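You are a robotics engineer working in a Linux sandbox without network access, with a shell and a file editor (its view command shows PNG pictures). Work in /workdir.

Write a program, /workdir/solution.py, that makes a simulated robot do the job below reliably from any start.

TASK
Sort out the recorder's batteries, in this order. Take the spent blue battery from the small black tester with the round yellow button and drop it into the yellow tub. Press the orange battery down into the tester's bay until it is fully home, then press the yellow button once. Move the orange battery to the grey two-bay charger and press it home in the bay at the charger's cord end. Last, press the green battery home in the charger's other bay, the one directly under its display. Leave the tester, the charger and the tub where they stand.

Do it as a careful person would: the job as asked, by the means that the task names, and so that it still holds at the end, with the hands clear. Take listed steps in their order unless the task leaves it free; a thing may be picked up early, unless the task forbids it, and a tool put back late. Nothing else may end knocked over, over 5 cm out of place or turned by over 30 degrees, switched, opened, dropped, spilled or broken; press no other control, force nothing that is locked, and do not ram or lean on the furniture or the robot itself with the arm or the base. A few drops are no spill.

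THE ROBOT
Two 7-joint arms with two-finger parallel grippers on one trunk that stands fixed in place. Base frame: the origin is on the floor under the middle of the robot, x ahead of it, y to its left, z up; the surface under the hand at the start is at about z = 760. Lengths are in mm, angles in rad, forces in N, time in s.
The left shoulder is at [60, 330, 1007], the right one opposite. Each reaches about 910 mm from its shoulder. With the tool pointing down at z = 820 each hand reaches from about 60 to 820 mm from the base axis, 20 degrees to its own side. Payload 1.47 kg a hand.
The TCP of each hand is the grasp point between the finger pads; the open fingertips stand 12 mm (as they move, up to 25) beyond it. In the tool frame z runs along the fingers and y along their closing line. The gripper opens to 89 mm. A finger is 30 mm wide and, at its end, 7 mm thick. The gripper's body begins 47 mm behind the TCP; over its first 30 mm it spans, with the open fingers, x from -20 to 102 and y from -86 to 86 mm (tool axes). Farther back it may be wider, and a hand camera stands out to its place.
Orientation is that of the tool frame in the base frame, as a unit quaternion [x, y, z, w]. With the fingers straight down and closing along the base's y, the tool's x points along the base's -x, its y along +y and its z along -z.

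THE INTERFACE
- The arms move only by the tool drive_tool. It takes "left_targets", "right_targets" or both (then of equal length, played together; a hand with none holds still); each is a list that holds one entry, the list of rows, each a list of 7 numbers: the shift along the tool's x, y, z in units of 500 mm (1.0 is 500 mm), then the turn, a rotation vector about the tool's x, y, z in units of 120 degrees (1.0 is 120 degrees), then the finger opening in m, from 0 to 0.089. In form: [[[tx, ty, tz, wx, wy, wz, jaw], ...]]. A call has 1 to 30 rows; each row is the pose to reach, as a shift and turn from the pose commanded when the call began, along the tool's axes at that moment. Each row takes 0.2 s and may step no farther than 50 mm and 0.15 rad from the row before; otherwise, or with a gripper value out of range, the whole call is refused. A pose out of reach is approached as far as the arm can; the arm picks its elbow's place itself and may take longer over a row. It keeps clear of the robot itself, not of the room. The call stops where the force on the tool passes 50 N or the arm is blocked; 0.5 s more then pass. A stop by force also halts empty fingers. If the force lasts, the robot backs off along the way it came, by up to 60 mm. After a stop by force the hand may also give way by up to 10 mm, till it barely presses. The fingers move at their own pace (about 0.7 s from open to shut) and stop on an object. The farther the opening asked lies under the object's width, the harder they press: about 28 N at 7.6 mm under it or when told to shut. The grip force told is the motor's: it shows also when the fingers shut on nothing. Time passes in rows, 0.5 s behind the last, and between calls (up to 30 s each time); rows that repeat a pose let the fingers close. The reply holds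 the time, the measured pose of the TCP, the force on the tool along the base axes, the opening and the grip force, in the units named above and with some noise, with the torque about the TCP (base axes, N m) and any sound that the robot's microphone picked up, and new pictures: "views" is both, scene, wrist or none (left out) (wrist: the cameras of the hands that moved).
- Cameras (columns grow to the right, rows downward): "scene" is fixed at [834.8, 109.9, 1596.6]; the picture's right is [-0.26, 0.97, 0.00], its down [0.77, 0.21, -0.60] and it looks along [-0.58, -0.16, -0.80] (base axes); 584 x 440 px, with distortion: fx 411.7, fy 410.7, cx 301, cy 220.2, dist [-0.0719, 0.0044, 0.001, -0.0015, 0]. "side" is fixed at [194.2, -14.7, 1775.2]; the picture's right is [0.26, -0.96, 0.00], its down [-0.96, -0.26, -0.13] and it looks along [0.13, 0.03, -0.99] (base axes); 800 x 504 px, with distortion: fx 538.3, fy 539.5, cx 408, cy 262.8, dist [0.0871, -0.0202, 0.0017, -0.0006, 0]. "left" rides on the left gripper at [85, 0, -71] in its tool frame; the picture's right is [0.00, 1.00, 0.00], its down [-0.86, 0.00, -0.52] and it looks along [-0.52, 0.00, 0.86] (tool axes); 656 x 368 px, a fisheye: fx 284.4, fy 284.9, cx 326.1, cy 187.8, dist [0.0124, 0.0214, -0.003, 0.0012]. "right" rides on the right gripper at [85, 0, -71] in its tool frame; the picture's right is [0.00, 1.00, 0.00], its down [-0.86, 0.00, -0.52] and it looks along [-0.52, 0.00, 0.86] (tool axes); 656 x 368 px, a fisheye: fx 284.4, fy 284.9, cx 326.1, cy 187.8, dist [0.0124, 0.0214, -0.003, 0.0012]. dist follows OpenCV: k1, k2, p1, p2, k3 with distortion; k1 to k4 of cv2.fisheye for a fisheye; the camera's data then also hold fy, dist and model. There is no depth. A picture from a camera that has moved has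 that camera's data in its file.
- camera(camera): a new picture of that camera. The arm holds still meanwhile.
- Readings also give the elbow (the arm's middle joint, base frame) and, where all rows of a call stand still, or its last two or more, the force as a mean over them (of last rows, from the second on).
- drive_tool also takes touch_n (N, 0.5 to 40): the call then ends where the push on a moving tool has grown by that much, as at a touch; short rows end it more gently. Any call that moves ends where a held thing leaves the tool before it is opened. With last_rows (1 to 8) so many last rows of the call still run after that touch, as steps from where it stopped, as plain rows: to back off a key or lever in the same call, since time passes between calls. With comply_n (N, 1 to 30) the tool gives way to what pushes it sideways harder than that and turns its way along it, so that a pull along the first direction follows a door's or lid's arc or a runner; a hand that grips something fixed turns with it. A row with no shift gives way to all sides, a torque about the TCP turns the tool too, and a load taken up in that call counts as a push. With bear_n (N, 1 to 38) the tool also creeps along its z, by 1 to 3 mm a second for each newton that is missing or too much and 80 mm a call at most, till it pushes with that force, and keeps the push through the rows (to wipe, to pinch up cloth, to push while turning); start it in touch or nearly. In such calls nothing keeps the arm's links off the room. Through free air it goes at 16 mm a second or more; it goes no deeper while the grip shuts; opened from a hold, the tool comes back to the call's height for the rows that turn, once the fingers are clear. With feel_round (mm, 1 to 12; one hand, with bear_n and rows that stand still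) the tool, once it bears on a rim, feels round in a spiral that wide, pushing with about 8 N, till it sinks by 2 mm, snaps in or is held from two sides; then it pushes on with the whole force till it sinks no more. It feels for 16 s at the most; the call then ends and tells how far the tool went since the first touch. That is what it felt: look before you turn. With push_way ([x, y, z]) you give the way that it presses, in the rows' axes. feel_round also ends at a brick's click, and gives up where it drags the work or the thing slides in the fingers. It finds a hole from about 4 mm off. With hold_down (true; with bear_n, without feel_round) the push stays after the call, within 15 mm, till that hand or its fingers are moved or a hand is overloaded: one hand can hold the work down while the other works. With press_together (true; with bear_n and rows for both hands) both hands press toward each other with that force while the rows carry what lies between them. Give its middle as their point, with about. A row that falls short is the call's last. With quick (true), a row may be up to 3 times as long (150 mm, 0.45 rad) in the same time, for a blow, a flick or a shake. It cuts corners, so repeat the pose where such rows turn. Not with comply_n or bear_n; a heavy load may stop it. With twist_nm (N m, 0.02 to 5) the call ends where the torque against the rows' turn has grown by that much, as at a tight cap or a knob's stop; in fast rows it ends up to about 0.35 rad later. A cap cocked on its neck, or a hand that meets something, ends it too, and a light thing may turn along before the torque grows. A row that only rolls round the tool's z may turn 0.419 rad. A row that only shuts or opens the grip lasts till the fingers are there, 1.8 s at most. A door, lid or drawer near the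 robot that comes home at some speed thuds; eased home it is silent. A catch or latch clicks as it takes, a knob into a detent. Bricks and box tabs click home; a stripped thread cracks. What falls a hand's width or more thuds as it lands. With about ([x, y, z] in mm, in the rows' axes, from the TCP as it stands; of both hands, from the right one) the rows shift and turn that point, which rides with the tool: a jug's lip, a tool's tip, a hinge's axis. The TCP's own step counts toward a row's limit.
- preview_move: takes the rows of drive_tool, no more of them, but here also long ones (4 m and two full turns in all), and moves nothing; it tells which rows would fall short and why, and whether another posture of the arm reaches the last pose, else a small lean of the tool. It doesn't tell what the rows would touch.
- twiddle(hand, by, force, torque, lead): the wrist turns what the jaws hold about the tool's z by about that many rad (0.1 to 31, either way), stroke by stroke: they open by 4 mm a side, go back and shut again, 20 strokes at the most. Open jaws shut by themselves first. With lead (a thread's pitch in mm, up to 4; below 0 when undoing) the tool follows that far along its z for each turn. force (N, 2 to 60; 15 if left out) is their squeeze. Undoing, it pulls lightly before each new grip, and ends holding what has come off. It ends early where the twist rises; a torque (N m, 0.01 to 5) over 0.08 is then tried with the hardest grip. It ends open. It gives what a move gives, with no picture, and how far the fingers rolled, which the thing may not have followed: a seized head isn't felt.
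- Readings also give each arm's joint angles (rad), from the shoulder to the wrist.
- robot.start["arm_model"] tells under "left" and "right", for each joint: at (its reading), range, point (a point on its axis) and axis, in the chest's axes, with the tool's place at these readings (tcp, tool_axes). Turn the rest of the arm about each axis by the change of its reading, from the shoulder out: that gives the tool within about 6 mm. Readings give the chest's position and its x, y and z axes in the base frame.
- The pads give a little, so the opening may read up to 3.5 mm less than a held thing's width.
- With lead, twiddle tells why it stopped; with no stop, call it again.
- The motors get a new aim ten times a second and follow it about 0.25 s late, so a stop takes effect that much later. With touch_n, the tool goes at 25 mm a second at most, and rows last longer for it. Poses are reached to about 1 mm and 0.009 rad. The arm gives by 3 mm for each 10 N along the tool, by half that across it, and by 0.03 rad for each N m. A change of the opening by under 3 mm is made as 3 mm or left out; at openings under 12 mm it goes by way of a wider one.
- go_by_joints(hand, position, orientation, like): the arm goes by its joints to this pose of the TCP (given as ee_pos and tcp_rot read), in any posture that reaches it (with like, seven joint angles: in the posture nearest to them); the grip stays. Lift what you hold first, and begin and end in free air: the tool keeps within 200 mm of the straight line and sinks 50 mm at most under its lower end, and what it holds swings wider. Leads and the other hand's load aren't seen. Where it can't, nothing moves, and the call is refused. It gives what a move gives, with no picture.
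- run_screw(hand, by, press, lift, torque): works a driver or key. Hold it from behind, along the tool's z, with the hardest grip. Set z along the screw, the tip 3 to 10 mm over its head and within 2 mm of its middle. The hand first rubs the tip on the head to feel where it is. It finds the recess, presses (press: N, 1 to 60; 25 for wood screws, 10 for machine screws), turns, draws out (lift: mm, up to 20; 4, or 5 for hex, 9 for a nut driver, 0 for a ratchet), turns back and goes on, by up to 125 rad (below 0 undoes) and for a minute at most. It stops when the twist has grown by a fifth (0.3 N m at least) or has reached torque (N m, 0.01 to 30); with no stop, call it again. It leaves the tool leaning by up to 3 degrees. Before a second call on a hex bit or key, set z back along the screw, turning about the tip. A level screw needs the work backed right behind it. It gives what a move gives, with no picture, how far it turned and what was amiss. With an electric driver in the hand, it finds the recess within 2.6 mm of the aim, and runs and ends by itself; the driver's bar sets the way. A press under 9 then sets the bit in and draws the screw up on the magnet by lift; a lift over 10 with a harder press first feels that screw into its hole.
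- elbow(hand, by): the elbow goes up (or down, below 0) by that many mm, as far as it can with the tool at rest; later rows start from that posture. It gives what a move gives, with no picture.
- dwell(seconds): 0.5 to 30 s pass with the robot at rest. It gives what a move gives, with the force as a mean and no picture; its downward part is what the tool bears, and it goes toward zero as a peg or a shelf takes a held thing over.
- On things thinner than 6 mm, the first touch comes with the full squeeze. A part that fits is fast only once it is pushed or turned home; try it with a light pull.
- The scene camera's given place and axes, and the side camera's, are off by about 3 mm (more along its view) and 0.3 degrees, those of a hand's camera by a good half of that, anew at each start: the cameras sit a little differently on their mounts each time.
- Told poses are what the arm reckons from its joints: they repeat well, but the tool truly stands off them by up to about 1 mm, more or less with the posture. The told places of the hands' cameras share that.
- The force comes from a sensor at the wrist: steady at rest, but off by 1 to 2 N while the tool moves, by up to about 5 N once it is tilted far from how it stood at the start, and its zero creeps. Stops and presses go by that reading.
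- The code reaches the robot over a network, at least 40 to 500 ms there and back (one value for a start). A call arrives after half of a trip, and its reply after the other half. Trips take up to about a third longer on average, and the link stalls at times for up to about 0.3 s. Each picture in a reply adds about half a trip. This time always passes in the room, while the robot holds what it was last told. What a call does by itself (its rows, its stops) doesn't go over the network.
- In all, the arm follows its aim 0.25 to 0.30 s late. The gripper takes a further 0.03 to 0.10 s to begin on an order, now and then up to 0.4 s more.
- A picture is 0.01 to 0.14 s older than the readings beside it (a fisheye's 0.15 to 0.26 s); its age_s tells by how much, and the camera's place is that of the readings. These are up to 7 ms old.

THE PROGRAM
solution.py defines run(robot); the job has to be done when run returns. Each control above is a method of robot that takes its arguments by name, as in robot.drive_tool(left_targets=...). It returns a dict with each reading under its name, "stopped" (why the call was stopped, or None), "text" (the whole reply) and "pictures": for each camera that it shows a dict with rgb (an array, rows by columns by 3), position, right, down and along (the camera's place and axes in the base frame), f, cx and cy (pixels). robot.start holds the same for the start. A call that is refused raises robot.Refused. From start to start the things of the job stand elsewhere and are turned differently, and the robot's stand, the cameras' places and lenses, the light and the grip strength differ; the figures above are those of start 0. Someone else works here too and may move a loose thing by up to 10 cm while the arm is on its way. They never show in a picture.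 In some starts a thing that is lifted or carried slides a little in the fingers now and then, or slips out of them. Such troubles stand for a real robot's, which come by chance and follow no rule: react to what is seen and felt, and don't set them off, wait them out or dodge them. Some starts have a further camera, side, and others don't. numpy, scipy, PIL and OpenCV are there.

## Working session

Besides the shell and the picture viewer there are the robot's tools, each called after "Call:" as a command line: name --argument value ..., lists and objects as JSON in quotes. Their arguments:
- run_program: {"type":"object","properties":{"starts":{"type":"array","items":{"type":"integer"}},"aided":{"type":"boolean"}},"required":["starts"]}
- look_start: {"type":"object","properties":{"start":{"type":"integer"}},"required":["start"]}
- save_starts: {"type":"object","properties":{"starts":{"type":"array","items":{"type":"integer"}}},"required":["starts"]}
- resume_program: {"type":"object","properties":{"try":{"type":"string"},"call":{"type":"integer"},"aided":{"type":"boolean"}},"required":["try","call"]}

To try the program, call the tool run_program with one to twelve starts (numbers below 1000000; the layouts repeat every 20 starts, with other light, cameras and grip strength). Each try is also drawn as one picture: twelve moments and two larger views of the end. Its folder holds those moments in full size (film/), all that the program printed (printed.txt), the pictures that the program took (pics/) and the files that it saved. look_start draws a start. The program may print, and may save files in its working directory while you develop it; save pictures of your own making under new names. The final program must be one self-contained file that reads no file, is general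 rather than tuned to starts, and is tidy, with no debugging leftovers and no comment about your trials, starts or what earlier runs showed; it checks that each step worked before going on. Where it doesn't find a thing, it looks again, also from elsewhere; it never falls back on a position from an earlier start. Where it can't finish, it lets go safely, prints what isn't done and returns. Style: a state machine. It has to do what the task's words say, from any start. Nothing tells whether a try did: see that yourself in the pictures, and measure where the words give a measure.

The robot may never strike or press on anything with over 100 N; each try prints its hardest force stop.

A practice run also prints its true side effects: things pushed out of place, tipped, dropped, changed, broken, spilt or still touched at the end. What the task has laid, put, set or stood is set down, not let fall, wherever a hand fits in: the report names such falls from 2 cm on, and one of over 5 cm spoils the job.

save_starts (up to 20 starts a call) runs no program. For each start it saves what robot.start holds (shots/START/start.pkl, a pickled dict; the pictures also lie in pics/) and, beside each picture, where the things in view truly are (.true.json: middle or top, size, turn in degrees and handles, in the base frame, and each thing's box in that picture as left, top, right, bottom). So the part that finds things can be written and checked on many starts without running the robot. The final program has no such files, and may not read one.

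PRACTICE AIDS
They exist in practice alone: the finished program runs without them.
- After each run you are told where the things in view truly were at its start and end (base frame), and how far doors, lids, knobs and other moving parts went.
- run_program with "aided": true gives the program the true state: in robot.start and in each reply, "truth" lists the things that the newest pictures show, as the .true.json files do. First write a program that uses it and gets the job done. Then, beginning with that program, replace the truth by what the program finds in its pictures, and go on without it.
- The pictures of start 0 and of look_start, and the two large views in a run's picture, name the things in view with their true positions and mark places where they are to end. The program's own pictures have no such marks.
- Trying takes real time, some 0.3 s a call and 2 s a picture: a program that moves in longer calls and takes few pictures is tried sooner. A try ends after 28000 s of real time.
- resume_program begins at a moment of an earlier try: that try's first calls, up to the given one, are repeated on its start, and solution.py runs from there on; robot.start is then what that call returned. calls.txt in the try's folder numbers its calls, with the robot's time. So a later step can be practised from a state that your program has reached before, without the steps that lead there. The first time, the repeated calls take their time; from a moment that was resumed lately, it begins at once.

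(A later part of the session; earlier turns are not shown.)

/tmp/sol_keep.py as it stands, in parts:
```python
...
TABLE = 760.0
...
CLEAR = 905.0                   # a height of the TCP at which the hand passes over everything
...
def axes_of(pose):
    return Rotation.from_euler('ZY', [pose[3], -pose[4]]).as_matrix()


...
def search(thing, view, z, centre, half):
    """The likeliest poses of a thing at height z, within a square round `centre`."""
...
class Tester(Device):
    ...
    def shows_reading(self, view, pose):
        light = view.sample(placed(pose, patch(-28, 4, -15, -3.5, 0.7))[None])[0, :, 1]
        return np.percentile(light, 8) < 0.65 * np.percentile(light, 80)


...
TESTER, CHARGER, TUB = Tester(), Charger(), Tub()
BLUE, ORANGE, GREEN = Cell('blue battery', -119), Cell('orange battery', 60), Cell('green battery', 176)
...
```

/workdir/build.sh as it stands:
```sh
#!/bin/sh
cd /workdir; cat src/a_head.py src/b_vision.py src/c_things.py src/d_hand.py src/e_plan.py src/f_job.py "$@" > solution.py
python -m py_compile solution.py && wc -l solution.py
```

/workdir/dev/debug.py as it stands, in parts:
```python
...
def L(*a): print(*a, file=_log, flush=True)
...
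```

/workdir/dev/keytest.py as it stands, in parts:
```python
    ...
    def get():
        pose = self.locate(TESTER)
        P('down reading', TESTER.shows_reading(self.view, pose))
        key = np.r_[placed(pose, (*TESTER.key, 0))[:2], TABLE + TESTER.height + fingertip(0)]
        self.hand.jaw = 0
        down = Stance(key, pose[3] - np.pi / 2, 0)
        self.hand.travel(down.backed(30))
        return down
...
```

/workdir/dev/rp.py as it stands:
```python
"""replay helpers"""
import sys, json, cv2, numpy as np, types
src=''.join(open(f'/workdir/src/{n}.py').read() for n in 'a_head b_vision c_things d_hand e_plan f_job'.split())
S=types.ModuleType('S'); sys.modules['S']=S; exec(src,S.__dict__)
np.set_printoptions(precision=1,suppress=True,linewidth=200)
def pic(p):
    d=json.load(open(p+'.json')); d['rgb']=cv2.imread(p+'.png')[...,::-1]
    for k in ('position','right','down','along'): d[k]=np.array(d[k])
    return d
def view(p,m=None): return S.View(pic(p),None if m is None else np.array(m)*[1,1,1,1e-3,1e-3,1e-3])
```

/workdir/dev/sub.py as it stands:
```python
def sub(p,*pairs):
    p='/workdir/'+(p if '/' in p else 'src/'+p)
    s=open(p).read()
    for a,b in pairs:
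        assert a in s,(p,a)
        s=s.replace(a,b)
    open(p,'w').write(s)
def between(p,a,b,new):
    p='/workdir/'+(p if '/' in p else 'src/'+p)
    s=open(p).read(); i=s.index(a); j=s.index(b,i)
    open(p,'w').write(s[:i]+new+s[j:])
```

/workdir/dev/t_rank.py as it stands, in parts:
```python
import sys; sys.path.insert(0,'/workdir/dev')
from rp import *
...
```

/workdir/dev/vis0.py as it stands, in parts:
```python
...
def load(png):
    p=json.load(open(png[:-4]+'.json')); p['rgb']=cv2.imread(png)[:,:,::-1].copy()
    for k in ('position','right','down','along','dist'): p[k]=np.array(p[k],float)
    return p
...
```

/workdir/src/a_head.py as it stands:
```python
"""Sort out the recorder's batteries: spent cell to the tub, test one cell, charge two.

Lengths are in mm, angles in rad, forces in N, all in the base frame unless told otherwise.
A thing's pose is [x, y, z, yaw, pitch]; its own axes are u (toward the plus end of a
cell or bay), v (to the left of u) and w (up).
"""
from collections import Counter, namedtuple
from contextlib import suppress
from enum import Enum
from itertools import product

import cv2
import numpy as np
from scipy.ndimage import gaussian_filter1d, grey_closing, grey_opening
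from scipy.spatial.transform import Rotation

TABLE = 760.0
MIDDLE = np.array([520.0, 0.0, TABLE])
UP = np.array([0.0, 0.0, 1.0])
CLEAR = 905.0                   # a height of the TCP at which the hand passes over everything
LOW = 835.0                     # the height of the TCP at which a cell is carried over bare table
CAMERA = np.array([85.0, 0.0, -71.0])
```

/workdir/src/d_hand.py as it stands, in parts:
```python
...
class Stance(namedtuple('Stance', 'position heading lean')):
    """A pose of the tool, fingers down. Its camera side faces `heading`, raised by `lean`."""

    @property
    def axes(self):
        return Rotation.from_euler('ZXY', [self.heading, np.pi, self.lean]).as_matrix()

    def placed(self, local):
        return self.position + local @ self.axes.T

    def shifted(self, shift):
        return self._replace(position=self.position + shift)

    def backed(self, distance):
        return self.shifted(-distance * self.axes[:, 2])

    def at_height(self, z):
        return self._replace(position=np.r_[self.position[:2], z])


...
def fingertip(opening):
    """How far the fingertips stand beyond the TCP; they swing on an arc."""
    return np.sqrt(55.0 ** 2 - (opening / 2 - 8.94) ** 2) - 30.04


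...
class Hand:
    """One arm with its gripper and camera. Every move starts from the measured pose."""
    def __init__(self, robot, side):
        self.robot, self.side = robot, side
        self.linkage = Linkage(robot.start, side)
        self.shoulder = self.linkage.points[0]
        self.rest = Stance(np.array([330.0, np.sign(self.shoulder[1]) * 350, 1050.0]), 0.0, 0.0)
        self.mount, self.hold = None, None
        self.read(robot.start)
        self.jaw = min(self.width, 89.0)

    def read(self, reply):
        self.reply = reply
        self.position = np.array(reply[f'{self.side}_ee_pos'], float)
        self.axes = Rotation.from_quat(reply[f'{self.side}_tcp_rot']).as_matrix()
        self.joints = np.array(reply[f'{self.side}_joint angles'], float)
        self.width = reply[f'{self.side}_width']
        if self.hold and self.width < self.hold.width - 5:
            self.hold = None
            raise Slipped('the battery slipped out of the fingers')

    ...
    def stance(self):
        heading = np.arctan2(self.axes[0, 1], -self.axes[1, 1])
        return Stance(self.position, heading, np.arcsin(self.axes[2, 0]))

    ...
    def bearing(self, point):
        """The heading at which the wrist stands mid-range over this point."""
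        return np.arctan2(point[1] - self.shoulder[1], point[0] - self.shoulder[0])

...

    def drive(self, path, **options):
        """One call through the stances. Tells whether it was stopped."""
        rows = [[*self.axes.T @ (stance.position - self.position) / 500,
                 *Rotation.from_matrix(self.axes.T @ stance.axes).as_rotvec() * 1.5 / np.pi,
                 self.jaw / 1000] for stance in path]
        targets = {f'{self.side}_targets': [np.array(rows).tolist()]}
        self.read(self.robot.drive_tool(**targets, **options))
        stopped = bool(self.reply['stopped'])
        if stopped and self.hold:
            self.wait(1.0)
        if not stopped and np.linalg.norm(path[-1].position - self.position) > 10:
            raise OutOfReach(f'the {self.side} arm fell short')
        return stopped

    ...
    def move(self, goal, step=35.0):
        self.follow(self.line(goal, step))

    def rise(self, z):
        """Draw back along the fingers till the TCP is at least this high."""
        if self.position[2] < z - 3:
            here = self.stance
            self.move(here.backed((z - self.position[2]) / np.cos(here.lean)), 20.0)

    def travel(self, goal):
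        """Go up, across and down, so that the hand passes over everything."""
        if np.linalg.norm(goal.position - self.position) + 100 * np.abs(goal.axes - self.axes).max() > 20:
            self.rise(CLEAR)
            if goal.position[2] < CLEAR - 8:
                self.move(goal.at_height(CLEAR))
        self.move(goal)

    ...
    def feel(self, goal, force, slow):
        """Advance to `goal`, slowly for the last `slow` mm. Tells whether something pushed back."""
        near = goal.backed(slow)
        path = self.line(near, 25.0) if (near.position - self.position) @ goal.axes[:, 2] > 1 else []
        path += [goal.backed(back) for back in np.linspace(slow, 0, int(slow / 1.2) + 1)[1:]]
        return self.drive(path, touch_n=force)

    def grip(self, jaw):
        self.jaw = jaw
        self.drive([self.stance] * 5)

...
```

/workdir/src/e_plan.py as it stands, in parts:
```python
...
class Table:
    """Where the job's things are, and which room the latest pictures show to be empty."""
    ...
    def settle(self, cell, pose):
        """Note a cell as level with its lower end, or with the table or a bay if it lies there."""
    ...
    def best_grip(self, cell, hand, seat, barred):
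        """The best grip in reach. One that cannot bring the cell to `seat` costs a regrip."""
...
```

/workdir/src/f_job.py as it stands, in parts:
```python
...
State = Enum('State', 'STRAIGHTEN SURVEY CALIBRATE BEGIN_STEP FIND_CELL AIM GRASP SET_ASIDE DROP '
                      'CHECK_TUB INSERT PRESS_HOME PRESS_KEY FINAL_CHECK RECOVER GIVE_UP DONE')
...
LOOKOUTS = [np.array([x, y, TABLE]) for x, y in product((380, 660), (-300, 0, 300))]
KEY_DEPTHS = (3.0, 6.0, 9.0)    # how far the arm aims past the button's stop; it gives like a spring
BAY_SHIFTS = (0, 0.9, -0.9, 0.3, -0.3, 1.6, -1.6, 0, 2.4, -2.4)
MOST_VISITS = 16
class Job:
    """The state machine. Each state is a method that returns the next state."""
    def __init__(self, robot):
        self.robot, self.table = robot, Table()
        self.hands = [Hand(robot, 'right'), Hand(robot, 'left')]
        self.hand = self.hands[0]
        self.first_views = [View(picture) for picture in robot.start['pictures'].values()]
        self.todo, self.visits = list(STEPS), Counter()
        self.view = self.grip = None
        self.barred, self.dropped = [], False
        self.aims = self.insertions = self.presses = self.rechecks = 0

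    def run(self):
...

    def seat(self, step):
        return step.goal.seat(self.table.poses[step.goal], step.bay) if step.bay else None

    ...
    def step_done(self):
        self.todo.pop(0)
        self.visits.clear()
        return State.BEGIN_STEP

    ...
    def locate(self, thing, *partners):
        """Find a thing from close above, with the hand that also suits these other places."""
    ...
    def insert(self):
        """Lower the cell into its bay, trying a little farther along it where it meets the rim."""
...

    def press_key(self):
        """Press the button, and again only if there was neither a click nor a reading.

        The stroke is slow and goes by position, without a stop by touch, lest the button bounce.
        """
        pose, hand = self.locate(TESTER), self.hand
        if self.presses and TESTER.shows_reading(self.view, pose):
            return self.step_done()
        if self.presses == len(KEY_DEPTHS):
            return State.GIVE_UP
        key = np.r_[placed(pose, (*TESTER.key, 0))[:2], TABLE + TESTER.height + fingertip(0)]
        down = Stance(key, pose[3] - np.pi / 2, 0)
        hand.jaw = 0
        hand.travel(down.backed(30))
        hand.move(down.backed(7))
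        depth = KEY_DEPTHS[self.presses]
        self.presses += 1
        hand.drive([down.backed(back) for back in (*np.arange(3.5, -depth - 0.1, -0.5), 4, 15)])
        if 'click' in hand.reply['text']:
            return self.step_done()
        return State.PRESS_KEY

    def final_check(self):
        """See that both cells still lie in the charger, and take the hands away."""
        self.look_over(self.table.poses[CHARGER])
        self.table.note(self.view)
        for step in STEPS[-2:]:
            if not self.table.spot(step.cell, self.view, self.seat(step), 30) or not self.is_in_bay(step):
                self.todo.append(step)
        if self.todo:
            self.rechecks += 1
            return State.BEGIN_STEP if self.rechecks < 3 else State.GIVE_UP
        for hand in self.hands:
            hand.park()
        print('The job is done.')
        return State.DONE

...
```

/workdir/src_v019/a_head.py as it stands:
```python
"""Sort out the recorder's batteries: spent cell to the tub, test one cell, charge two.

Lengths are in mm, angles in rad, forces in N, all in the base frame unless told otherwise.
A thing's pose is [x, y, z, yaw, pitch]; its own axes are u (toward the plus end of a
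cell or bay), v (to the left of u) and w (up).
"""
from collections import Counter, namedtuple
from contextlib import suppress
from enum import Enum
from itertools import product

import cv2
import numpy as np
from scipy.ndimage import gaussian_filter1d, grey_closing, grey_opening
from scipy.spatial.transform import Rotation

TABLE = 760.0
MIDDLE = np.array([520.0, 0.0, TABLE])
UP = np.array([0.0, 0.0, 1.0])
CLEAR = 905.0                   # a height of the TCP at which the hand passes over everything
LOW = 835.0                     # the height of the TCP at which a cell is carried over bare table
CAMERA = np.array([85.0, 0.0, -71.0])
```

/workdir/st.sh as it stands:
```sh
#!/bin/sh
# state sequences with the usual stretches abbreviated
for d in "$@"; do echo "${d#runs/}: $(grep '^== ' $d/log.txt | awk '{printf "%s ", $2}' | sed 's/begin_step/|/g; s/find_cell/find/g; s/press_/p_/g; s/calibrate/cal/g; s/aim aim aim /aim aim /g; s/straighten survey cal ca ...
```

```bash
cd /workdir; python -c "
import pickle; d=pickle.load(open('shots/0/start.pkl','rb')); print('click' in d.get('text',''), list(d))"
cat > /tmp/e.py <<'EOF'
import sys; sys.path.insert(0,'/workdir/dev')
from sub import *
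sub('d_hand.py',
("""        self.mount, self.hold = None, None
""","""        self.mount, self.hold, self.clicks = None, None, 0
"""),
("""        self.reply = reply
        self.position =""","""        self.reply = reply
        self.clicks += reply['text'].count('click')
        self.position ="""),
("""    def drive(self, path, **options):
        \"\"\"One call through the stances. Tells whether it was stopped.\"\"\"
        rows = [[*self.axes.T @ (stance.position - self.position) / 500,
                 *Rotation.from_matrix(self.axes.T @ stance.axes).as_rotvec() * 1.5 / np.pi,
                 self.jaw / 1000] for stance in path]
        targets = {f'{self.side}_targets': [np.array(rows).tolist()]}
        self.read(self.robot.drive_tool(**targets, **options))
""","""    def send(self, shifts, turns, **options):
        rows = np.c_[shifts / 500, turns * 1.5 / np.pi, np.full(len(shifts), self.jaw / 1000)]
        self.read(self.robot.drive_tool(**{f'{self.side}_targets': [rows.tolist()]}, **options))

    def nudge(self, *depths):
        \"\"\"Shift along the fingers only, on top of whatever push they already give.\"\"\"
        self.send(np.outer(depths, [0, 0, 1]), np.zeros((len(depths), 3)))

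    def drive(self, path, **options):
        \"\"\"One call through the stances. Tells whether it was stopped.\"\"\"
        shifts = np.array([stance.position - self.position for stance in path]) @ self.axes
        turns = Rotation.from_matrix([self.axes.T @ stance.axes for stance in path]).as_rotvec()
        self.send(shifts, turns, **options)
"""))
between('f_job.py','    def press_key(self):','    def final_check(self):','''    def press_key(self):
        """Press the button a millimetre at a time till it clicks, as a harder push makes it bounce.

        It is pressed again only if there was neither a click nor a reading on the display.
        """
        pose = self.locate(TESTER)
        if self.presses and (self.clicks > self.clicks_before or TESTER.shows_reading(self.view, pose)):
            return self.step_done()
        if self.presses == 3:
            return State.GIVE_UP
        key = np.r_[placed(pose, (*TESTER.key, 0))[:2], TABLE + TESTER.height + fingertip(0)]
        hand, down = self.hand, Stance(key, pose[3] - np.pi / 2, 0)
        hand.jaw = 0
        hand.travel(down.backed(30))
        hand.move(down.backed(12))
        hand.move(down.backed(4))
        self.presses, self.clicks_before = self.presses + 1, self.clicks
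        for _ in range(16):
            if self.clicks == self.clicks_before:
                hand.nudge(1)
        hand.nudge(1, -12, -24)
        return self.step_done() if self.clicks > self.clicks_before else State.PRESS_KEY

''')
sub('f_job.py',
("""KEY_DEPTHS = (3.0, 6.0, 9.0)    # how far the arm aims past the button's stop; it gives like a spring
""",""),
("""        self.aims = self.insertions = self.presses = self.rechecks = 0
""","""        self.aims = self.insertions = self.presses = self.clicks_before = self.rechecks = 0
"""),
("""    def seat(self, step):
""","""    @property
    def clicks(self):
        return sum(hand.clicks for hand in self.hands)

    def seat(self, step):
"""),
("""        print('The job is done.')
""","""        print('The job is done.' if self.clicks <= 1 else
              f'The batteries are in place, but the button clicked {self.clicks} times.')
"""))
EOF
python /tmp/e.py; grep -n "def press_key" -A28 src/f_job.py; ./build.sh dev/debug.py
```

```text
False ['stopped', 'text', 'clock', 'left_ee_pos', 'left_tcp_rot', 'left_force', 'left_wrist_torque', 'left_width', 'left_grasp_force', 'left_joint angles', 'left_elbow', 'right_ee_pos', 'right_tcp_rot', 'right_force', 'right_wrist_torque', 'right_width', 'right_grasp_force', 'right_joint angles', 'right_elbow', 'chest position', 'chest axes', 'pictures', 'arm_model']
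371:    def press_key(self):
372-        """Press the button a millimetre at a time till it clicks, as a harder push makes it bounce.
373-
374-        It is pressed again only if there was neither a click nor a reading on the display.
375-        """
376-        pose = self.locate(TESTER)
377-        if self.presses and (self.clicks > self.clicks_before or TESTER.shows_reading(self.view, pose)):
378-            return self.step_done()
379-        if self.presses == 3:
380-            return State.GIVE_UP
381-        key = np.r_[placed(pose, (*TESTER.key, 0))[:2], TABLE + TESTER.height + fingertip(0)]
382-        hand, down = self.hand, Stance(key, pose[3] - np.pi / 2, 0)
383-        hand.jaw = 0
384-        hand.travel(down.backed(30))
385-        hand.move(down.backed(12))
386-        hand.move(down.backed(4))
387-        self.presses, self.clicks_before = self.presses + 1, self.clicks
388-        for _ in range(16):
389-            if self.clicks == self.clicks_before:
390-                hand.nudge(1)
391-        hand.nudge(1, -12, -24)
392-        return self.step_done() if self.clicks > self.clicks_before else State.PRESS_KEY
393-
394-    def final_check(self):
395-        """See that both cells still lie in the charger, and take the hands away."""
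396-        self.look_over(self.table.poses[CHARGER])
397-        self.table.note(self.view)
398-        for step in STEPS[-2:]:
399-            if not self.table.spot(step.cell, self.view, self.seat(step), 30) or not self.is_in_bay(step):
1426 solution.py
```

Call:
run_program --starts '[61,68,69,70,71,72]'

```text
start 61: the program ran to its end; ended at 313 s after 190 calls; force stops 0; side effects: none; picture: runs/031_start61/film.png
truly, at the start (base frame, mm): alkaline battery middle [519.0, -190.0, 779.0], turned 90.0 degrees; used battery tub middle [324.0, -133.0, 803.0], turned 103.0 degrees; rechargeable battery middle [421.0, -221.0, 767.0], turned 49.0 degrees; tester bay top [519.0, -190.0, 771.0], turned 90.0 degrees; test key middle [549.0, -169.0, 781.0], slid to -0.0 (shut 0.0, open 1.0); rear charger bay top [437.0, -52.0, 777.0], turned 94.0 degrees; rechargeable battery middle [524.0, 20.0, 767.0], turned 20.0 degrees; front charger bay top [459.0, -50.0, 777.0], turned 94.0 degrees; battery charger plug middle [287.0, 12.0, 828.0], turned 90.0 degrees; card backup drive plug middle [287.0, 108.0, 828.0], turned 90.0 degrees; battery charger cord middle [344.0, -19.0, 768.0]; copy key middle [504.0, 148.0, 792.0], slid to -0.0 (shut 0.0, open 1.0); card backup drive cord middle [350.0, 132.0, 768.0]; battery charger middle [465.0, -50.0, 773.0], turned 94.0 degrees; card backup drive middle [480.0, 150.0, 776.0], turned 85.0 degrees; memory card middle [599.0, 67.0, 761.0], turned 102.0 degrees
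truly, at the end (base frame, mm): alkaline battery middle [329.0, -138.0, 771.0], turned 130.0 degrees; used battery tub middle [324.0, -133.0, 803.0], turned 103.0 degrees; rechargeable battery middle [439.0, -50.0, 785.0], turned 94.0 degrees; tester bay top [518.0, -191.0, 771.0], turned 90.0 degrees; test key middle [549.0, -170.0, 781.0], slid to -0.0 (shut 0.0, open 1.0); rear charger bay top [438.0, -51.0, 777.0], turned 94.0 degrees; rechargeable battery middle [461.0, -50.0, 785.0], turned 94.0 degrees; front charger bay top [460.0, -49.0, 777.0], turned 94.0 degrees; headphones middle [371.0, -350.0, 800.0], turned 90.0 degrees; card backup drive plug middle [287.0, 108.0, 828.0], turned 90.0 degrees; card backup drive cord middle [350.0, 132.0, 768.0]; headphone cable middle [379.0, -570.0, 762.0]; copy key middle [504.0, 148.0, 792.0], slid to -0.0 (shut 0.0, open 1.0); card backup drive middle [480.0, 150.0, 776.0], turned 85.0 degrees; battery tester middle [539.0, -191.0, 770.0], turned 90.0 degrees; battery charger plug middle [287.0, 12.0, 828.0], turned 90.0 degrees
truly, parts that move: test key slides from 0 (shut) to 1 (open) mm: -0 at the start, -0 to 1 on the way, -0 at the end; copy key slides from 0 (shut) to 1 (open) mm: -0 at the start, -0 to -0 on the way, -0 at the end; power switch slides from 0 (shut) to 9 (open) mm: 0 at the start, 0 to 0 on the way, 0 at the end
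The job is done.

start 68: the program ran to its end; ended at 369 s after 199 calls; force stops 0; side effects: none; picture: runs/031_start68/film.png
truly, at the start (base frame, mm): alkaline battery middle [519.0, -90.0, 779.0], turned 90.0 degrees; used battery tub middle [338.0, -71.0, 803.0], turned -107.0 degrees; rechargeable battery middle [448.0, -60.0, 767.0], turned 149.0 degrees; tester bay top [519.0, -90.0, 771.0], turned 90.0 degrees; test key middle [549.0, -69.0, 781.0], slid to -0.0 (shut 0.0, open 1.0); rear charger bay top [437.0, 48.0, 777.0], turned 94.0 degrees; rechargeable battery middle [576.0, 122.0, 767.0], turned -25.0 degrees; front charger bay top [459.0, 50.0, 777.0], turned 94.0 degrees; battery charger plug middle [287.0, 112.0, 828.0], turned 90.0 degrees; card backup drive plug middle [287.0, 208.0, 828.0], turned 90.0 degrees; battery charger cord middle [344.0, 81.0, 768.0]; battery charger middle [465.0, 50.0, 773.0], turned 94.0 degrees; headphones middle [371.0, -250.0, 800.0], turned 90.0 degrees; card backup drive cord middle [350.0, 232.0, 768.0]; copy key middle [504.0, 248.0, 792.0], slid to -0.0 (shut 0.0, open 1.0); card backup drive middle [480.0, 250.0, 776.0], turned 85.0 degrees
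truly, at the end (base frame, mm): alkaline battery middle [333.0, -69.0, 771.0], turned 130.0 degrees; used battery tub middle [338.0, -71.0, 803.0], turned -107.0 degrees; rechargeable battery middle [437.0, 48.0, 785.0], turned 94.0 degrees; tester bay top [518.0, -89.0, 771.0], turned 90.0 degrees; test key middle [547.0, -67.0, 781.0], slid to -0.0 (shut 0.0, open 1.0); rear charger bay top [437.0, 48.0, 777.0], turned 94.0 degrees; rechargeable battery middle [459.0, 50.0, 785.0], turned 94.0 degrees; front charger bay top [459.0, 49.0, 777.0], turned 94.0 degrees; card backup drive plug middle [287.0, 208.0, 828.0], turned 90.0 degrees; headphones middle [371.0, -250.0, 800.0], turned 90.0 degrees; card backup drive cord middle [350.0, 232.0, 768.0]; headphone cable middle [379.0, -469.0, 762.0]; copy key middle [504.0, 248.0, 792.0], slid to -0.0 (shut 0.0, open 1.0); battery charger plug middle [287.0, 112.0, 828.0], turned 90.0 degrees; card backup drive middle [480.0, 250.0, 776.0], turned 85.0 degrees; headphone plug middle [496.0, -540.0, 764.0], turned 90.0 degrees
truly, parts that move: test key slides from 0 (shut) to 1 (open) mm: -0 at the start, -0 to 1.2 on the way, -0 at the end; copy key slides from 0 (shut) to 1 (open) mm: -0 at the start, -0 to -0 on the way, -0 at the end
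The job is done.

start 69: the program ran to its end; ended at 338 s after 183 calls; force stops 0; side effects: none; picture: runs/031_start69/film.png
truly, at the start (base frame, mm): alkaline battery middle [519.0, -90.0, 779.0], turned 90.0 degrees; used battery tub middle [295.0, -24.0, 803.0], turned -62.0 degrees; rechargeable battery middle [424.0, -41.0, 767.0], turned 72.0 degrees; tester bay top [519.0, -90.0, 771.0], turned 90.0 degrees; test key middle [549.0, -69.0, 781.0], slid to -0.0 (shut 0.0, open 1.0); rear charger bay top [437.0, 48.0, 777.0], turned 94.0 degrees; rechargeable battery middle [609.0, 95.0, 767.0], turned -83.0 degrees; front charger bay top [459.0, 50.0, 777.0], turned 94.0 degrees; battery charger plug middle [287.0, 112.0, 828.0], turned 90.0 degrees; card backup drive plug middle [287.0, 208.0, 828.0], turned 90.0 degrees; battery charger cord middle [344.0, 81.0, 768.0]; card backup drive cord middle [350.0, 232.0, 768.0]; battery charger middle [465.0, 50.0, 773.0], turned 94.0 degrees; copy key middle [504.0, 248.0, 792.0], slid to -0.0 (shut 0.0, open 1.0); card backup drive middle [480.0, 250.0, 776.0], turned 85.0 degrees; headphones middle [371.0, -250.0, 800.0], turned 90.0 degrees
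truly, at the end (base frame, mm): alkaline battery middle [294.0, -23.0, 771.0], turned 129.0 degrees; used battery tub middle [295.0, -24.0, 803.0], turned -62.0 degrees; rechargeable battery middle [438.0, 47.0, 785.0], turned 94.0 degrees; tester bay top [518.0, -91.0, 771.0], turned 90.0 degrees; test key middle [548.0, -69.0, 781.0], slid to -0.0 (shut 0.0, open 1.0); rear charger bay top [437.0, 48.0, 777.0], turned 94.0 degrees; rechargeable battery middle [460.0, 50.0, 785.0], turned 94.0 degrees; front charger bay top [459.0, 49.0, 777.0], turned 94.0 degrees; card backup drive plug middle [287.0, 208.0, 828.0], turned 90.0 degrees; headphones middle [371.0, -250.0, 800.0], turned 90.0 degrees; card backup drive cord middle [350.0, 232.0, 768.0]; headphone cable middle [379.0, -470.0, 762.0]; copy key middle [504.0, 248.0, 792.0], slid to -0.0 (shut 0.0, open 1.0); battery charger plug middle [287.0, 112.0, 828.0], turned 90.0 degrees; card backup drive middle [480.0, 250.0, 776.0], turned 85.0 degrees; headphone plug middle [496.0, -540.0, 764.0], turned 90.0 degrees
truly, parts that move: test key slides from 0 (shut) to 1 (open) mm: -0 at the start, -0 to 0.9 on the way, -0 at the end; copy key slides from 0 (shut) to 1 (open) mm: -0 at the start, -0 to -0 on the way, -0 at the end
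The job is done.

start 70: the program ran to its end; ended at 348 s after 201 calls; force stops 0; side effects: none; picture: runs/031_start70/film.png
truly, at the start (base frame, mm): alkaline battery middle [519.0, -140.0, 779.0], turned 90.0 degrees; used battery tub middle [313.0, -121.0, 803.0], turned -65.0 degrees; rechargeable battery middle [432.0, -81.0, 767.0], turned 42.0 degrees; tester bay top [519.0, -140.0, 771.0], turned 90.0 degrees; test key middle [549.0, -119.0, 781.0], slid to -0.0 (shut 0.0, open 1.0); rear charger bay top [437.0, -2.0, 777.0], turned 94.0 degrees; rechargeable battery middle [492.0, 115.0, 767.0], turned 171.0 degrees; front charger bay top [459.0, 0.0, 777.0], turned 94.0 degrees; battery charger plug middle [287.0, 62.0, 828.0], turned 90.0 degrees; card backup drive plug middle [287.0, 158.0, 828.0], turned 90.0 degrees; headphones middle [371.0, -300.0, 800.0], turned 90.0 degrees; battery charger cord middle [344.0, 31.0, 768.0]; card backup drive cord middle [350.0, 182.0, 768.0]; copy key middle [504.0, 198.0, 792.0], slid to -0.0 (shut 0.0, open 1.0); battery charger middle [465.0, 0.0, 773.0], turned 94.0 degrees; card backup drive middle [480.0, 200.0, 776.0], turned 85.0 degrees
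truly, at the end (base frame, mm): alkaline battery middle [313.0, -122.0, 771.0], turned 129.0 degrees; used battery tub middle [313.0, -121.0, 803.0], turned -65.0 degrees; rechargeable battery middle [439.0, -1.0, 785.0], turned 94.0 degrees; tester bay top [519.0, -139.0, 771.0], turned 92.0 degrees; test key middle [548.0, -117.0, 781.0], slid to -0.0 (shut 0.0, open 1.0); rear charger bay top [438.0, -1.0, 777.0], turned 94.0 degrees; rechargeable battery middle [460.0, -1.0, 785.0], turned 94.0 degrees; front charger bay top [460.0, 0.0, 777.0], turned 94.0 degrees; headphones middle [371.0, -300.0, 800.0], turned 90.0 degrees; card backup drive plug middle [287.0, 158.0, 828.0], turned 90.0 degrees; card backup drive cord middle [350.0, 182.0, 768.0]; headphone cable middle [379.0, -519.0, 762.0]; copy key middle [504.0, 198.0, 792.0], slid to -0.0 (shut 0.0, open 1.0); card backup drive middle [480.0, 200.0, 776.0], turned 85.0 degrees; battery charger plug middle [287.0, 62.0, 828.0], turned 90.0 degrees; headphone plug middle [496.0, -590.0, 764.0], turned 90.0 degrees
truly, parts that move: test key slides from 0 (shut) to 1 (open) mm: -0 at the start, -0 to 1.2 on the way, -0 at the end; copy key slides from 0 (shut) to 1 (open) mm: -0 at the start, -0 to -0 on the way, -0 at the end
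The job is done.

start 71: the program ran to its end; ended at 345 s after 184 calls; force stops 0; side effects: none; picture: runs/031_start71/film.png
truly, at the start (base frame, mm): alkaline battery middle [519.0, -140.0, 779.0], turned 90.0 degrees; used battery tub middle [287.0, -161.0, 803.0], turned 91.0 degrees; rechargeable battery middle [394.0, -139.0, 767.0], turned 102.0 degrees; tester bay top [519.0, -140.0, 771.0], turned 90.0 degrees; test key middle [549.0, -119.0, 781.0], slid to -0.0 (shut 0.0, open 1.0); rear charger bay top [437.0, -2.0, 777.0], turned 94.0 degrees; rechargeable battery middle [548.0, 120.0, 767.0], turned 21.0 degrees; front charger bay top [459.0, 0.0, 777.0], turned 94.0 degrees; battery charger plug middle [287.0, 62.0, 828.0], turned 90.0 degrees; card backup drive plug middle [287.0, 158.0, 828.0], turned 90.0 degrees; battery charger cord middle [344.0, 31.0, 768.0]; battery charger middle [465.0, 0.0, 773.0], turned 94.0 degrees; copy key middle [504.0, 198.0, 792.0], slid to -0.0 (shut 0.0, open 1.0); card backup drive cord middle [350.0, 182.0, 768.0]; card backup drive middle [480.0, 200.0, 776.0], turned 85.0 degrees; headphones middle [371.0, -300.0, 800.0], turned 90.0 degrees
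truly, at the end (base frame, mm): alkaline battery middle [285.0, -162.0, 771.0], turned 130.0 degrees; used battery tub middle [287.0, -161.0, 803.0], turned 91.0 degrees; rechargeable battery middle [438.0, -2.0, 785.0], turned 94.0 degrees; tester bay top [518.0, -139.0, 771.0], turned 91.0 degrees; test key middle [547.0, -118.0, 781.0], slid to -0.0 (shut 0.0, open 1.0); rear charger bay top [438.0, -3.0, 777.0], turned 94.0 degrees; rechargeable battery middle [460.0, 0.0, 785.0], turned 94.0 degrees; front charger bay top [460.0, -1.0, 777.0], turned 94.0 degrees; headphones middle [371.0, -300.0, 800.0], turned 90.0 degrees; card backup drive plug middle [287.0, 158.0, 828.0], turned 90.0 degrees; card backup drive cord middle [350.0, 182.0, 768.0]; headphone cable middle [379.0, -519.0, 762.0]; copy key middle [504.0, 198.0, 792.0], slid to -0.0 (shut 0.0, open 1.0); card backup drive middle [480.0, 200.0, 776.0], turned 85.0 degrees; battery charger plug middle [287.0, 62.0, 828.0], turned 90.0 degrees; headphone plug middle [496.0, -590.0, 764.0], turned 90.0 degrees
truly, parts that move: test key slides from 0 (shut) to 1 (open) mm: -0 at the start, -0 to 0.7 on the way, -0 at the end; copy key slides from 0 (shut) to 1 (open) mm: -0 at the start, -0 to -0 on the way, -0 at the end
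The job is done.

start 72: the program ran to its end; ended at 325 s after 182 calls; force stops 0; side effects: none; picture: runs/031_start72/film.png
truly, at the start (base frame, mm): alkaline battery middle [519.0, -140.0, 779.0], turned 90.0 degrees; used battery tub middle [329.0, -82.0, 803.0], turned -72.0 degrees; rechargeable battery middle [450.0, -133.0, 767.0], turned -125.0 degrees; tester bay top [519.0, -140.0, 771.0], turned 90.0 degrees; test key middle [549.0, -119.0, 781.0], slid to -0.0 (shut 0.0, open 1.0); rear charger bay top [437.0, -2.0, 777.0], turned 94.0 degrees; rechargeable battery middle [569.0, 56.0, 767.0], turned -44.0 degrees; front charger bay top [459.0, 0.0, 777.0], turned 94.0 degrees; battery charger plug middle [287.0, 62.0, 828.0], turned 90.0 degrees; card backup drive plug middle [287.0, 158.0, 828.0], turned 90.0 degrees; headphones middle [371.0, -300.0, 800.0], turned 90.0 degrees; card backup drive cord middle [350.0, 182.0, 768.0]; battery charger cord middle [344.0, 31.0, 768.0]; copy key middle [504.0, 198.0, 792.0], slid to -0.0 (shut 0.0, open 1.0); card backup drive middle [480.0, 200.0, 776.0], turned 85.0 degrees; battery charger middle [465.0, 0.0, 773.0], turned 94.0 degrees
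truly, at the end (base frame, mm): alkaline battery middle [329.0, -85.0, 771.0], turned 129.0 degrees; used battery tub middle [329.0, -82.0, 803.0], turned -72.0 degrees; rechargeable battery middle [438.0, -1.0, 785.0], turned 94.0 degrees; tester bay top [519.0, -140.0, 771.0], turned 90.0 degrees; test key middle [549.0, -119.0, 781.0], slid to -0.0 (shut 0.0, open 1.0); rear charger bay top [438.0, -1.0, 777.0], turned 94.0 degrees; rechargeable battery middle [460.0, 1.0, 785.0], turned 94.0 degrees; front charger bay top [460.0, 1.0, 777.0], turned 94.0 degrees; headphones middle [371.0, -300.0, 800.0], turned 90.0 degrees; card backup drive plug middle [287.0, 158.0, 828.0], turned 90.0 degrees; card backup drive cord middle [350.0, 182.0, 768.0]; headphone cable middle [379.0, -519.0, 762.0]; copy key middle [504.0, 198.0, 792.0], slid to -0.0 (shut 0.0, open 1.0); card backup drive middle [480.0, 200.0, 776.0], turned 85.0 degrees; battery charger plug middle [287.0, 62.0, 828.0], turned 90.0 degrees; headphone plug middle [496.0, -590.0, 764.0], turned 90.0 degrees
truly, parts that move: test key slides from 0 (shut) to 1 (open) mm: -0 at the start, -0 to 0.8 on the way, -0 at the end; copy key slides from 0 (shut) to 1 (open) mm: -0 at the start, -0 to -0 on the way, -0 at the end
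The job is done.
```

```bash
cd /workdir; ./st.sh runs/031_*; awk 'length>105 {print FILENAME": "FNR": "length}' src/*.py
```

```text
031_start61: S|T|I|K|I|I|F  0.41 0.43  clicks 0 ins 4 
031_start68: S|T|I|K|I|I|F  0.53 0.35  clicks 0 ins 5 
031_start69: S|T|I|K|I|I|F  0.47 0.32  clicks 0 ins 3 
031_start70: S|T|I|K|I|I|F  0.12 0.61  clicks 0 ins 6 
031_start71: S|T|I|K|I|I|F  0.40 0.55  clicks 0 ins 3 
031_start72: S|T|I|K|I|I|F  0.41 0.22  clicks 0 ins 3 
src/c_things.py: 80: 109
src/d_hand.py: 80: 111
src/d_hand.py: 200: 106
src/e_plan.py: 165: 112
src/f_job.py: 399: 106
```

```bash
cd /workdir; cat >> dev/debug.py <<'EOF'

_nudge = Hand.nudge
def _n(self, *d):
    _nudge(self, *d); r = self.reply
    L('   nudge', d, self.position, r[self.side + '_force'], *[l for l in r['text'].split('\n') if l.startswith('heard')])
Hand.nudge = _n
EOF
ls runs/031_start71/pics | head -60 | tr '\n' ' '; grep -n "== \|look$" runs/031_start71/log.txt | awk '/look/{n++; next} /press_key/{print n}' ; cat dev/mont.py | head -20
```

```text
000_left.json 000_left.png 000_right.json 000_right.png 000_scene.json 000_scene.png 000_side.json 000_side.png 007_right.json 007_right.png 011_right.json 011_right.png 015_right.json 015_right.png 020_right.json 020_right.png 025_right.json 025_right.png 030_right.json 030_right.png 036_right.json 036_right.png 044_left.json 044_left.png 049_left.json 049_left.png 054_left.json 054_left.png 060_left.json 060_left.png 066_right.json 066_right.png 067_scene.json 067_scene.png 068_side.json 068_side.png 071_right.json 071_right.png 081_right.json 081_right.png 091_right.json 091_right.png 094_right.json 094_right.png 095_scene.json 095_scene.png 096_side.json 096_side.png 099_right.json 099_right.png 107_right.json 107_right.png 119_right.json 119_right.png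 128_right.json 128_right.png 145_right.json 145_right.png 146_scene.json 146_scene.png 19
import sys,cv2,numpy as np
# usage: mont.py out cols scale [crop x0,y0,x1,y1 or -] files...
out,cols,sc,crop=sys.argv[1],int(sys.argv[2]),float(sys.argv[3]),sys.argv[4]
ims=[]
for f in sys.argv[5:]:
    im=cv2.imread(f)
    if crop!='-':
        x0,y0,x1,y1=map(int,crop.split(',')); im=im[y0:y1,x0:x1]
    im=cv2.resize(im,None,fx=sc,fy=sc,interpolation=cv2.INTER_CUBIC)
    cv2.putText(im,f.split('/')[-1][:-4],(3,14),0,0.5,(0,255,255),1)
    ims.append(im)
h=max(i.shape[0] for i in ims); w=max(i.shape[1] for i in ims)
ims=[cv2.copyMakeBorder(i,0,h-i.shape[0],0,w-i.shape[1],0) for i in ims]
while len(ims)%cols: ims.append(ims[0]*0)
cv2.imwrite(out,np.vstack([np.hstack(ims[k:k+cols]) for k in range(0,len(ims),cols)]))
```

```bash
cd /workdir; F=""; for r in runs/031_*; do t=$(grep "== press_key" $r/log.txt | sed 's/.*t=\([0-9]*\).*/\1/'); cs=$(awk -v t=$t '$2>t && $4=="camera" {printf "%03d ", $1}' $r/calls.txt | cut -d' ' -f2); F="$F $(ls $r/pics/${cs}_*.png)"; done; echo $F; python dev/mont.py v/m.png 3 1.3 180,60,480,260 $F
```

```text
runs/031_start61/pics/124_right.pngls: cannot access 'runs/031_start68/pics/133_*.png': No such file or directory
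ls: cannot access 'runs/031_start69/pics/119_*.png': No such file or directory
ls: cannot access 'runs/031_start70/pics/124_*.png': No such file or directory
ls: cannot access 'runs/031_start71/pics/120_*.png': No such file or directory
ls: cannot access 'runs/031_start72/pics/121_*.png': No such file or directory
```

View /workdir/v/m.png

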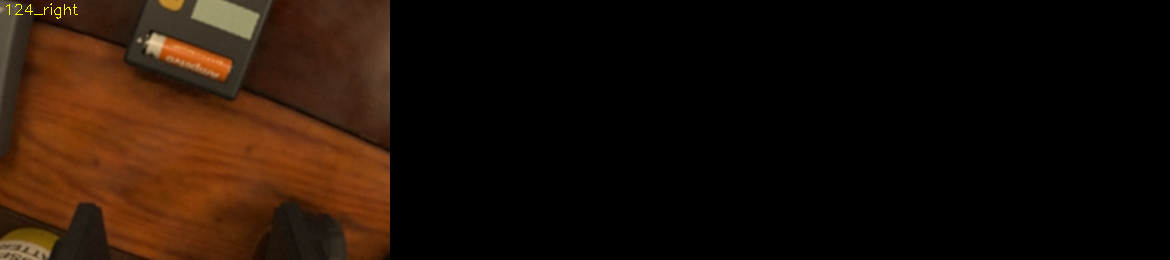

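```bash
cd /workdir; cat > dev/afterkey.py <<'EOF'
import sys,glob,re
for r in sys.argv[1:]:
    t=float(re.search(r'== press_key t=(\d+)',open(r+'/log.txt').read()).group(1))
    cams=[float(l.split()[1]) for l in open(r+'/calls.txt') if l.split()[-1]=='camera']
    pics=sorted(p for p in glob.glob(r+'/pics/*.png') if '/000_' not in p)
    assert len(cams)==len(pics)
    k=[i for i,c in enumerate(cams) if c>t][0]
    print(pics[k],pics[k+1],end=' ')
EOF
python dev/mont.py v/m.png 4 1.0 200,0,480,190 $(python dev/afterkey.py runs/031_*)
```

```text
(no output)
```

View /workdir/v/m.png

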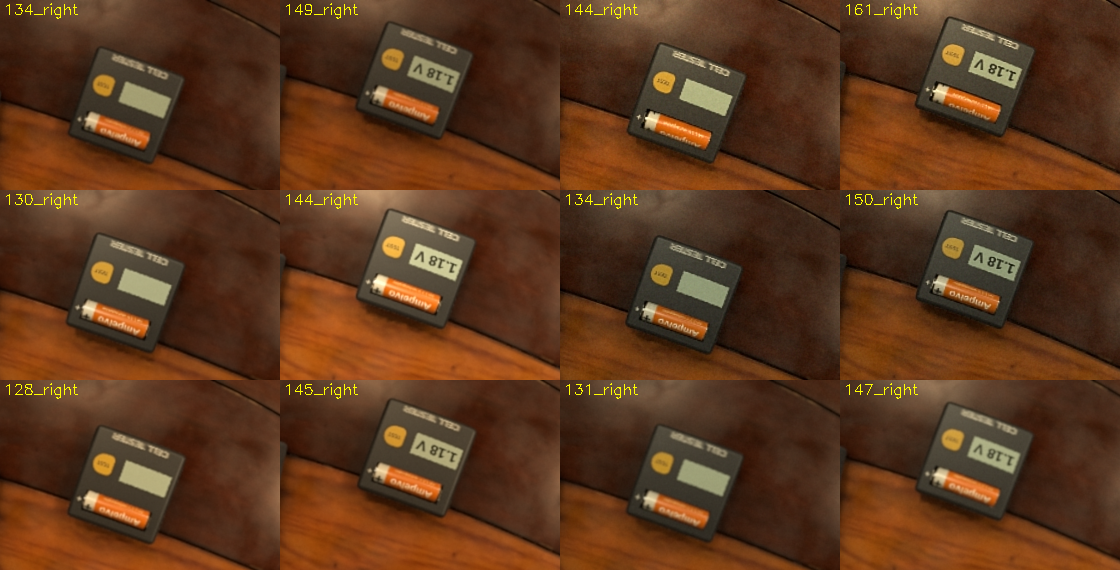

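```bash
cd /workdir; python - <<'EOF'
import glob,re,numpy as np
num=r'\[\s*(-?[\d.]+)\s+(-?[\d.]+)\s+(-?[\d.]+)\s*\]'
for r in sorted(glob.glob('runs/*/log.txt')):
    t=open(r).read()
    def seen(name):
        out=[]
        for m in re.finditer(r'see '+name+r' [\d.]+ [\d.]+s '+num+r' (-?[\d.]+) s(-?[\d.]+) u([\d.]+)',t):
            v=[float(x) for x in m.groups()]
            if v[4]>0.8 and v[5]>0.8: out.append(v[:4])
        return np.array(out)
    for name in ('tub','tester','charger'):
        T=seen(name)
        if len(T) and np.linalg.norm(T[-1,:2]-T[0,:2])>20:
            O=seen('orange battery')
            print(r.split('/')[1],name,T[0,:2],T[-1,:2],'moved %.0f'%np.linalg.norm(T[-1,:2]-T[0,:2]), 'orange', O[0] if len(O) else None, '%.0f'%np.linalg.norm(O[0,:2]-T[-1,:2]) if len(O) else '')
EOF
cat dev/t_rank.py | head -40; ls shots
```

```text
017_start1 tub [ 327.5 -130.9] [ 280.7 -200.5] moved 84 orange [ 421.8 -222.1  767.8   48.1] 143
018_start14 tub [ 285.  -160.3] [ 236.1 -197.4] moved 61 orange [ 387.  -223.8  785.6   12.1] 153
019_start33 tub [ 232.2 -142.8] [ 275.6 -230.2] moved 98 orange [ 350.2 -177.4  767.7  133.8] 91
021_start54 tub [ 284.6 -160.1] [ 232.8 -153.4] moved 52 orange [ 376.4 -230.9  768.3   11.9] 163
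023_start58 tub [275.  -85.7] [254.4 -36.7] moved 53 orange [396.9 -91.3 765.6 -54.3] 153
025_start45 tester [ 539.4 -145.3] [ 546.6 -124.9] moved 22 orange None 
025_start50 tester [ 539.6 -137.9] [ 569.8 -121.1] moved 35 orange None 
025_start57 tub [ 312.8 -135.3] [ 371.5 -125.8] moved 59 orange None 
026_start45 tester [ 539.4 -145.3] [ 577.7 -112.1] moved 51 orange None 
026_start50 tester [ 539.6 -137.9] [645.9 -67.2] moved 128 orange None 
027_start65 tub [ 277.3 -148.5] [ 331.5 -107. ] moved 68 orange [ 394.2 -147.9  766.8   26.3] 75
import sys; sys.path.insert(0,'/workdir/dev')
from rp import *
import glob,pickle,re
rows=[]
for d in sorted(glob.glob('/workdir/runs/01[567]_start*')):
    n=int(d.split('start')[1])%20
    tr={}
    for f in glob.glob(f'/workdir/shots/{n}/pics/*.true.json'):
        tr.update({t['name']:t for t in json.load(open(f))['things']})
    P={}
    for dev,name,bay in ((S.TESTER,'tester bay','bay'),(S.CHARGER,'front charger bay','display bay')):
        b=tr[name]; p=np.r_[b['top'][:2],760+dev.height,np.radians(b['yaw']),0]; p[:3]=S.placed(p,[0,-dev.bays[bay],0]); P[dev]=p
    for f in sorted(glob.glob(d+'/pics/*_right.png')+glob.glob(d+'/pics/*_left.png')):
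        v=view(f[:-4])
        for dev,p in P.items():
            px=v.project(p[None,:3])[0]
            if v.grain(p[:3])>1.0 or not (200<px[0]<450 and 50<px[1]<230): continue
            fits=[]
            for sh in ((0,0),(3,0),(-3,0),(7,0),(-7,0),(11,0),(-11,0),(0,6),(0,-6)):
                g=p.copy(); g[:3]=S.placed(p,[*sh,0]); q=S.fit(dev,[v],g,dev.spread,(4,2.5,1.5))
                fits.append((q.pose,q.support,S.likeness(dev,v,q.pose)))
            rows.append((f,dev.name,p,fits))
pickle.dump(rows,open('/tmp/rank.pkl','wb'))
0
1
10
11
12
13
14
15
16
17
18
19
2
3
4
5
6
7
8
9
```

```bash
cd /workdir; cat > dev/t_moved.py <<'EOF'
import sys; sys.path.insert(0,'/workdir/dev')
from rp import *
import glob,pickle
rng=np.random.default_rng(0)
class R: pass
class AllWood:
    def sample(self,p,w): return np.ones(p.shape[:-1])
res=[]
for n in range(20):
    R.start=pickle.load(open(f'/workdir/shots/{n}/start.pkl','rb'))
    th=[]
    for f in glob.glob(f'/workdir/shots/{n}/pics/*.true.json'): th+=json.load(open(f))['things']
    tr={t['name']:t for t in th}
    T=S.Table()
    for dev,name,bay in ((S.TESTER,'tester bay','bay'),(S.CHARGER,'front charger bay','display bay')):
        b=tr[name]; p=np.r_[b['top'][:2],760+dev.height,np.radians(b['yaw']),0]; p[:3]=S.placed(p,[0,-dev.bays[bay],0]); T.poses[dev]=p
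    cells=sorted({(tuple(t['middle']),t['yaw']) for t in th if t['name']=='rechargeable battery'},key=lambda c:c[0][1])
    o=np.r_[cells[0][0],np.radians(cells[0][1]),0]; tub=np.array(tr['used battery tub']['middle'][:2])
    T.settle(S.ORANGE,o); T.clearings=[(AllWood(),None)]
    hand=S.Hand(R,'right'); k=0
    while k<40:
        a=rng.uniform(0,6.283); p=tub+rng.uniform(50,100)*np.array([np.cos(a),np.sin(a)])
        u,v,_=(np.r_[p,o[2]]-o[:3])@S.axes_of(o)
        gap=np.hypot(max(abs(u)-25,0),max(abs(v)-7,0))-50.5
        ok=gap>3
        for dev in (S.TESTER,S.CHARGER):
            u,v,_=(np.r_[p,780]-T.poses[dev][:3])@S.axes_of(T.poses[dev])
            ok&=np.hypot(max(abs(u)-dev.half[0],0),max(abs(v)-dev.half[1],0))>52
        if not ok: continue
        k+=1
        T.poses[S.TUB]=np.r_[p,845,0,0]
        if gap>45: res.append((n,gap,0,1)); continue
        try:
            g=T.best_grip(S.ORANGE,hand,S.TESTER.seat(T.poses[S.TESTER],'bay'),[]); res.append((n,gap,g.cost,g.direct))
        except S.Trouble: res.append((n,gap,999,0))
res=np.array(res,float)
for a,b in ((3,8),(8,14),(14,20),(20,30),(30,45),(45,999)):
    m=res[(res[:,1]>a)&(res[:,1]<=b)]; print(a,b,len(m),'infeasible',(m[:,2]>200).sum(),'>80',(m[:,2]>80).sum(),'indirect',(m[:,3]==0).sum())
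print(res[res[:,2]>200])
EOF
python dev/t_moved.py
```

```text
Traceback (most recent call last):
  File "/workdir/dev/t_moved.py", line 17, in <module>
    cells=sorted({(tuple(t['middle']),t['yaw']) for t in th if t['name']=='rechargeable battery'},key=lambda c:c[0][1])
                         ~^^^^^^^^^^
KeyError: 'middle'
```

```bash
cd /workdir; python -c "
import json
for t in json.load(open('shots/3/pics/000_scene.true.json'))['things'][:8]: print(t)"
```

```text
{'name': 'alkaline battery', 'centre': [569.0, -140.0, 779.0], 'size': [50.0, 14.0, 14.0], 'yaw': 90.0, 'tilt': 0, 'foot_top_z': [771.0, 786.0], 'box': [221, 277, 244, 286]}
{'name': 'used battery tub', 'centre': [354.0, -149.0, 803.0], 'size': [100.0, 98.0, 85.0], 'yaw': -165.0, 'tilt': 0, 'foot_top_z': [760.0, 845.0], 'box': [239, 187, 280, 235]}
{'name': 'rechargeable battery', 'centre': [484.0, -91.0, 767.0], 'size': [50.0, 14.0, 14.0], 'yaw': -6.0, 'tilt': 0, 'foot_top_z': [760.0, 774.0], 'box': [260, 253, 274, 272]}
{'name': 'tester bay', 'top': [569.0, -140.0, 771.0], 'size': [52.0, 16.0], 'yaw': 90.0}
{'name': 'test key', 'centre': [599.0, -119.0, 781.0], 'handles': [[599.0, -119.0, 782.0]], 'moves': 'slides', 'axis': [0.0, 0.0, -1.0], 'now': -0.0, 'shut_open': [0.0, 1.0], 'box': [233, 290, 241, 296]}
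{'name': 'rear charger bay', 'top': [487.0, -2.0, 777.0], 'size': [52.0, 16.0], 'yaw': 94.0}
{'name': 'rechargeable battery', 'centre': [718.0, 120.0, 767.0], 'size': [50.0, 14.0, 14.0], 'yaw': 8.0, 'tilt': 0, 'foot_top_z': [760.0, 774.0], 'box': [332, 359, 341, 387]}
{'name': 'front charger bay', 'top': [509.0, 0.0, 777.0], 'size': [52.0, 16.0], 'yaw': 94.0}
```

```bash
cd /workdir; sed -i "s/\['middle'\]/['centre']/g" dev/t_moved.py; python dev/t_moved.py
```

```text
3 8 21 infeasible 0 >80 3 indirect 16
8 14 37 infeasible 0 >80 0 indirect 19
14 20 31 infeasible 0 >80 0 indirect 12
20 30 50 infeasible 0 >80 0 indirect 15
30 45 59 infeasible 0 >80 0 indirect 3
45 999 602 infeasible 0 >80 0 indirect 0
[]
```

```bash
cd /workdir; cat > dev/crowd.py <<'EOF'


# ---- development only: put the tub right beside the orange cell
_bs = Job.begin_step
_C = {'done': False}
def _crowd(self):
    if _C['done']: return _bs(self)
    _C['done'] = True
    rng = np.random.default_rng(int(abs(self.robot.start['pictures']['scene']['position'][0]) * 1000) + 2)
    o = self.locate(ORANGE); tub = self.locate(TUB); hand = self.hand
    for k in range(100000):
        a = rng.uniform(0, 6.283); p = tub[:2] + rng.uniform(20, 100) * np.array([np.cos(a), np.sin(a)])
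        u, v, _ = (np.r_[p, o[2]] - o[:3]) @ axes_of(o)
        gap = np.hypot(max(abs(u) - 25, 0), max(abs(v) - 7, 0)) - 50.5
        ok = 4 < gap < 14 and np.hypot(p[0] - self.table.poses[TESTER][0] + 169, p[1] - self.table.poses[TESTER][1] + 160) > 135
        for dev in (TESTER, CHARGER):
            u2, v2, _ = (np.r_[p, 780] - self.table.poses[dev][:3]) @ axes_of(self.table.poses[dev])
            ok &= np.hypot(max(abs(u2) - dev.half[0], 0), max(abs(v2) - dev.half[1], 0)) > 56
        ok &= p[1] < self.table.poses[CHARGER][1] - 50
        if ok: break
    else:
        L('CROWD none'); return _bs(self)
    h = hand.bearing(tub)
    side = np.array([-np.sin(h), np.cos(h)]) * 48.5
    a = Stance(np.r_[tub[:2] + side, 850], h, 0); b = Stance(np.r_[p + side, 850], h, 0)
    hand.jaw = 30; hand.travel(a.at_height(905)); hand.move(a, 15); hand.grip(0)
    hand.move(a.at_height(885), 10); hand.move(b.at_height(885), 15); hand.feel(b.at_height(848), 2, 10)
    hand.grip(30); hand.rise(CLEAR)
    old = self.table.poses[TUB]; now = self.locate(TUB); self.table.poses[TUB] = old
    del self.table.poses[ORANGE]
    L('CROWD tub', now[:2], 'wanted', p, f'gap {gap:.0f} u {u:.0f} v {v:.0f}', 'orange', o[:2])
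    return _bs(self)
Job.begin_step = _crowd
EOF
./build.sh dev/debug.py dev/crowd.py
```

```text
1465 solution.py
```

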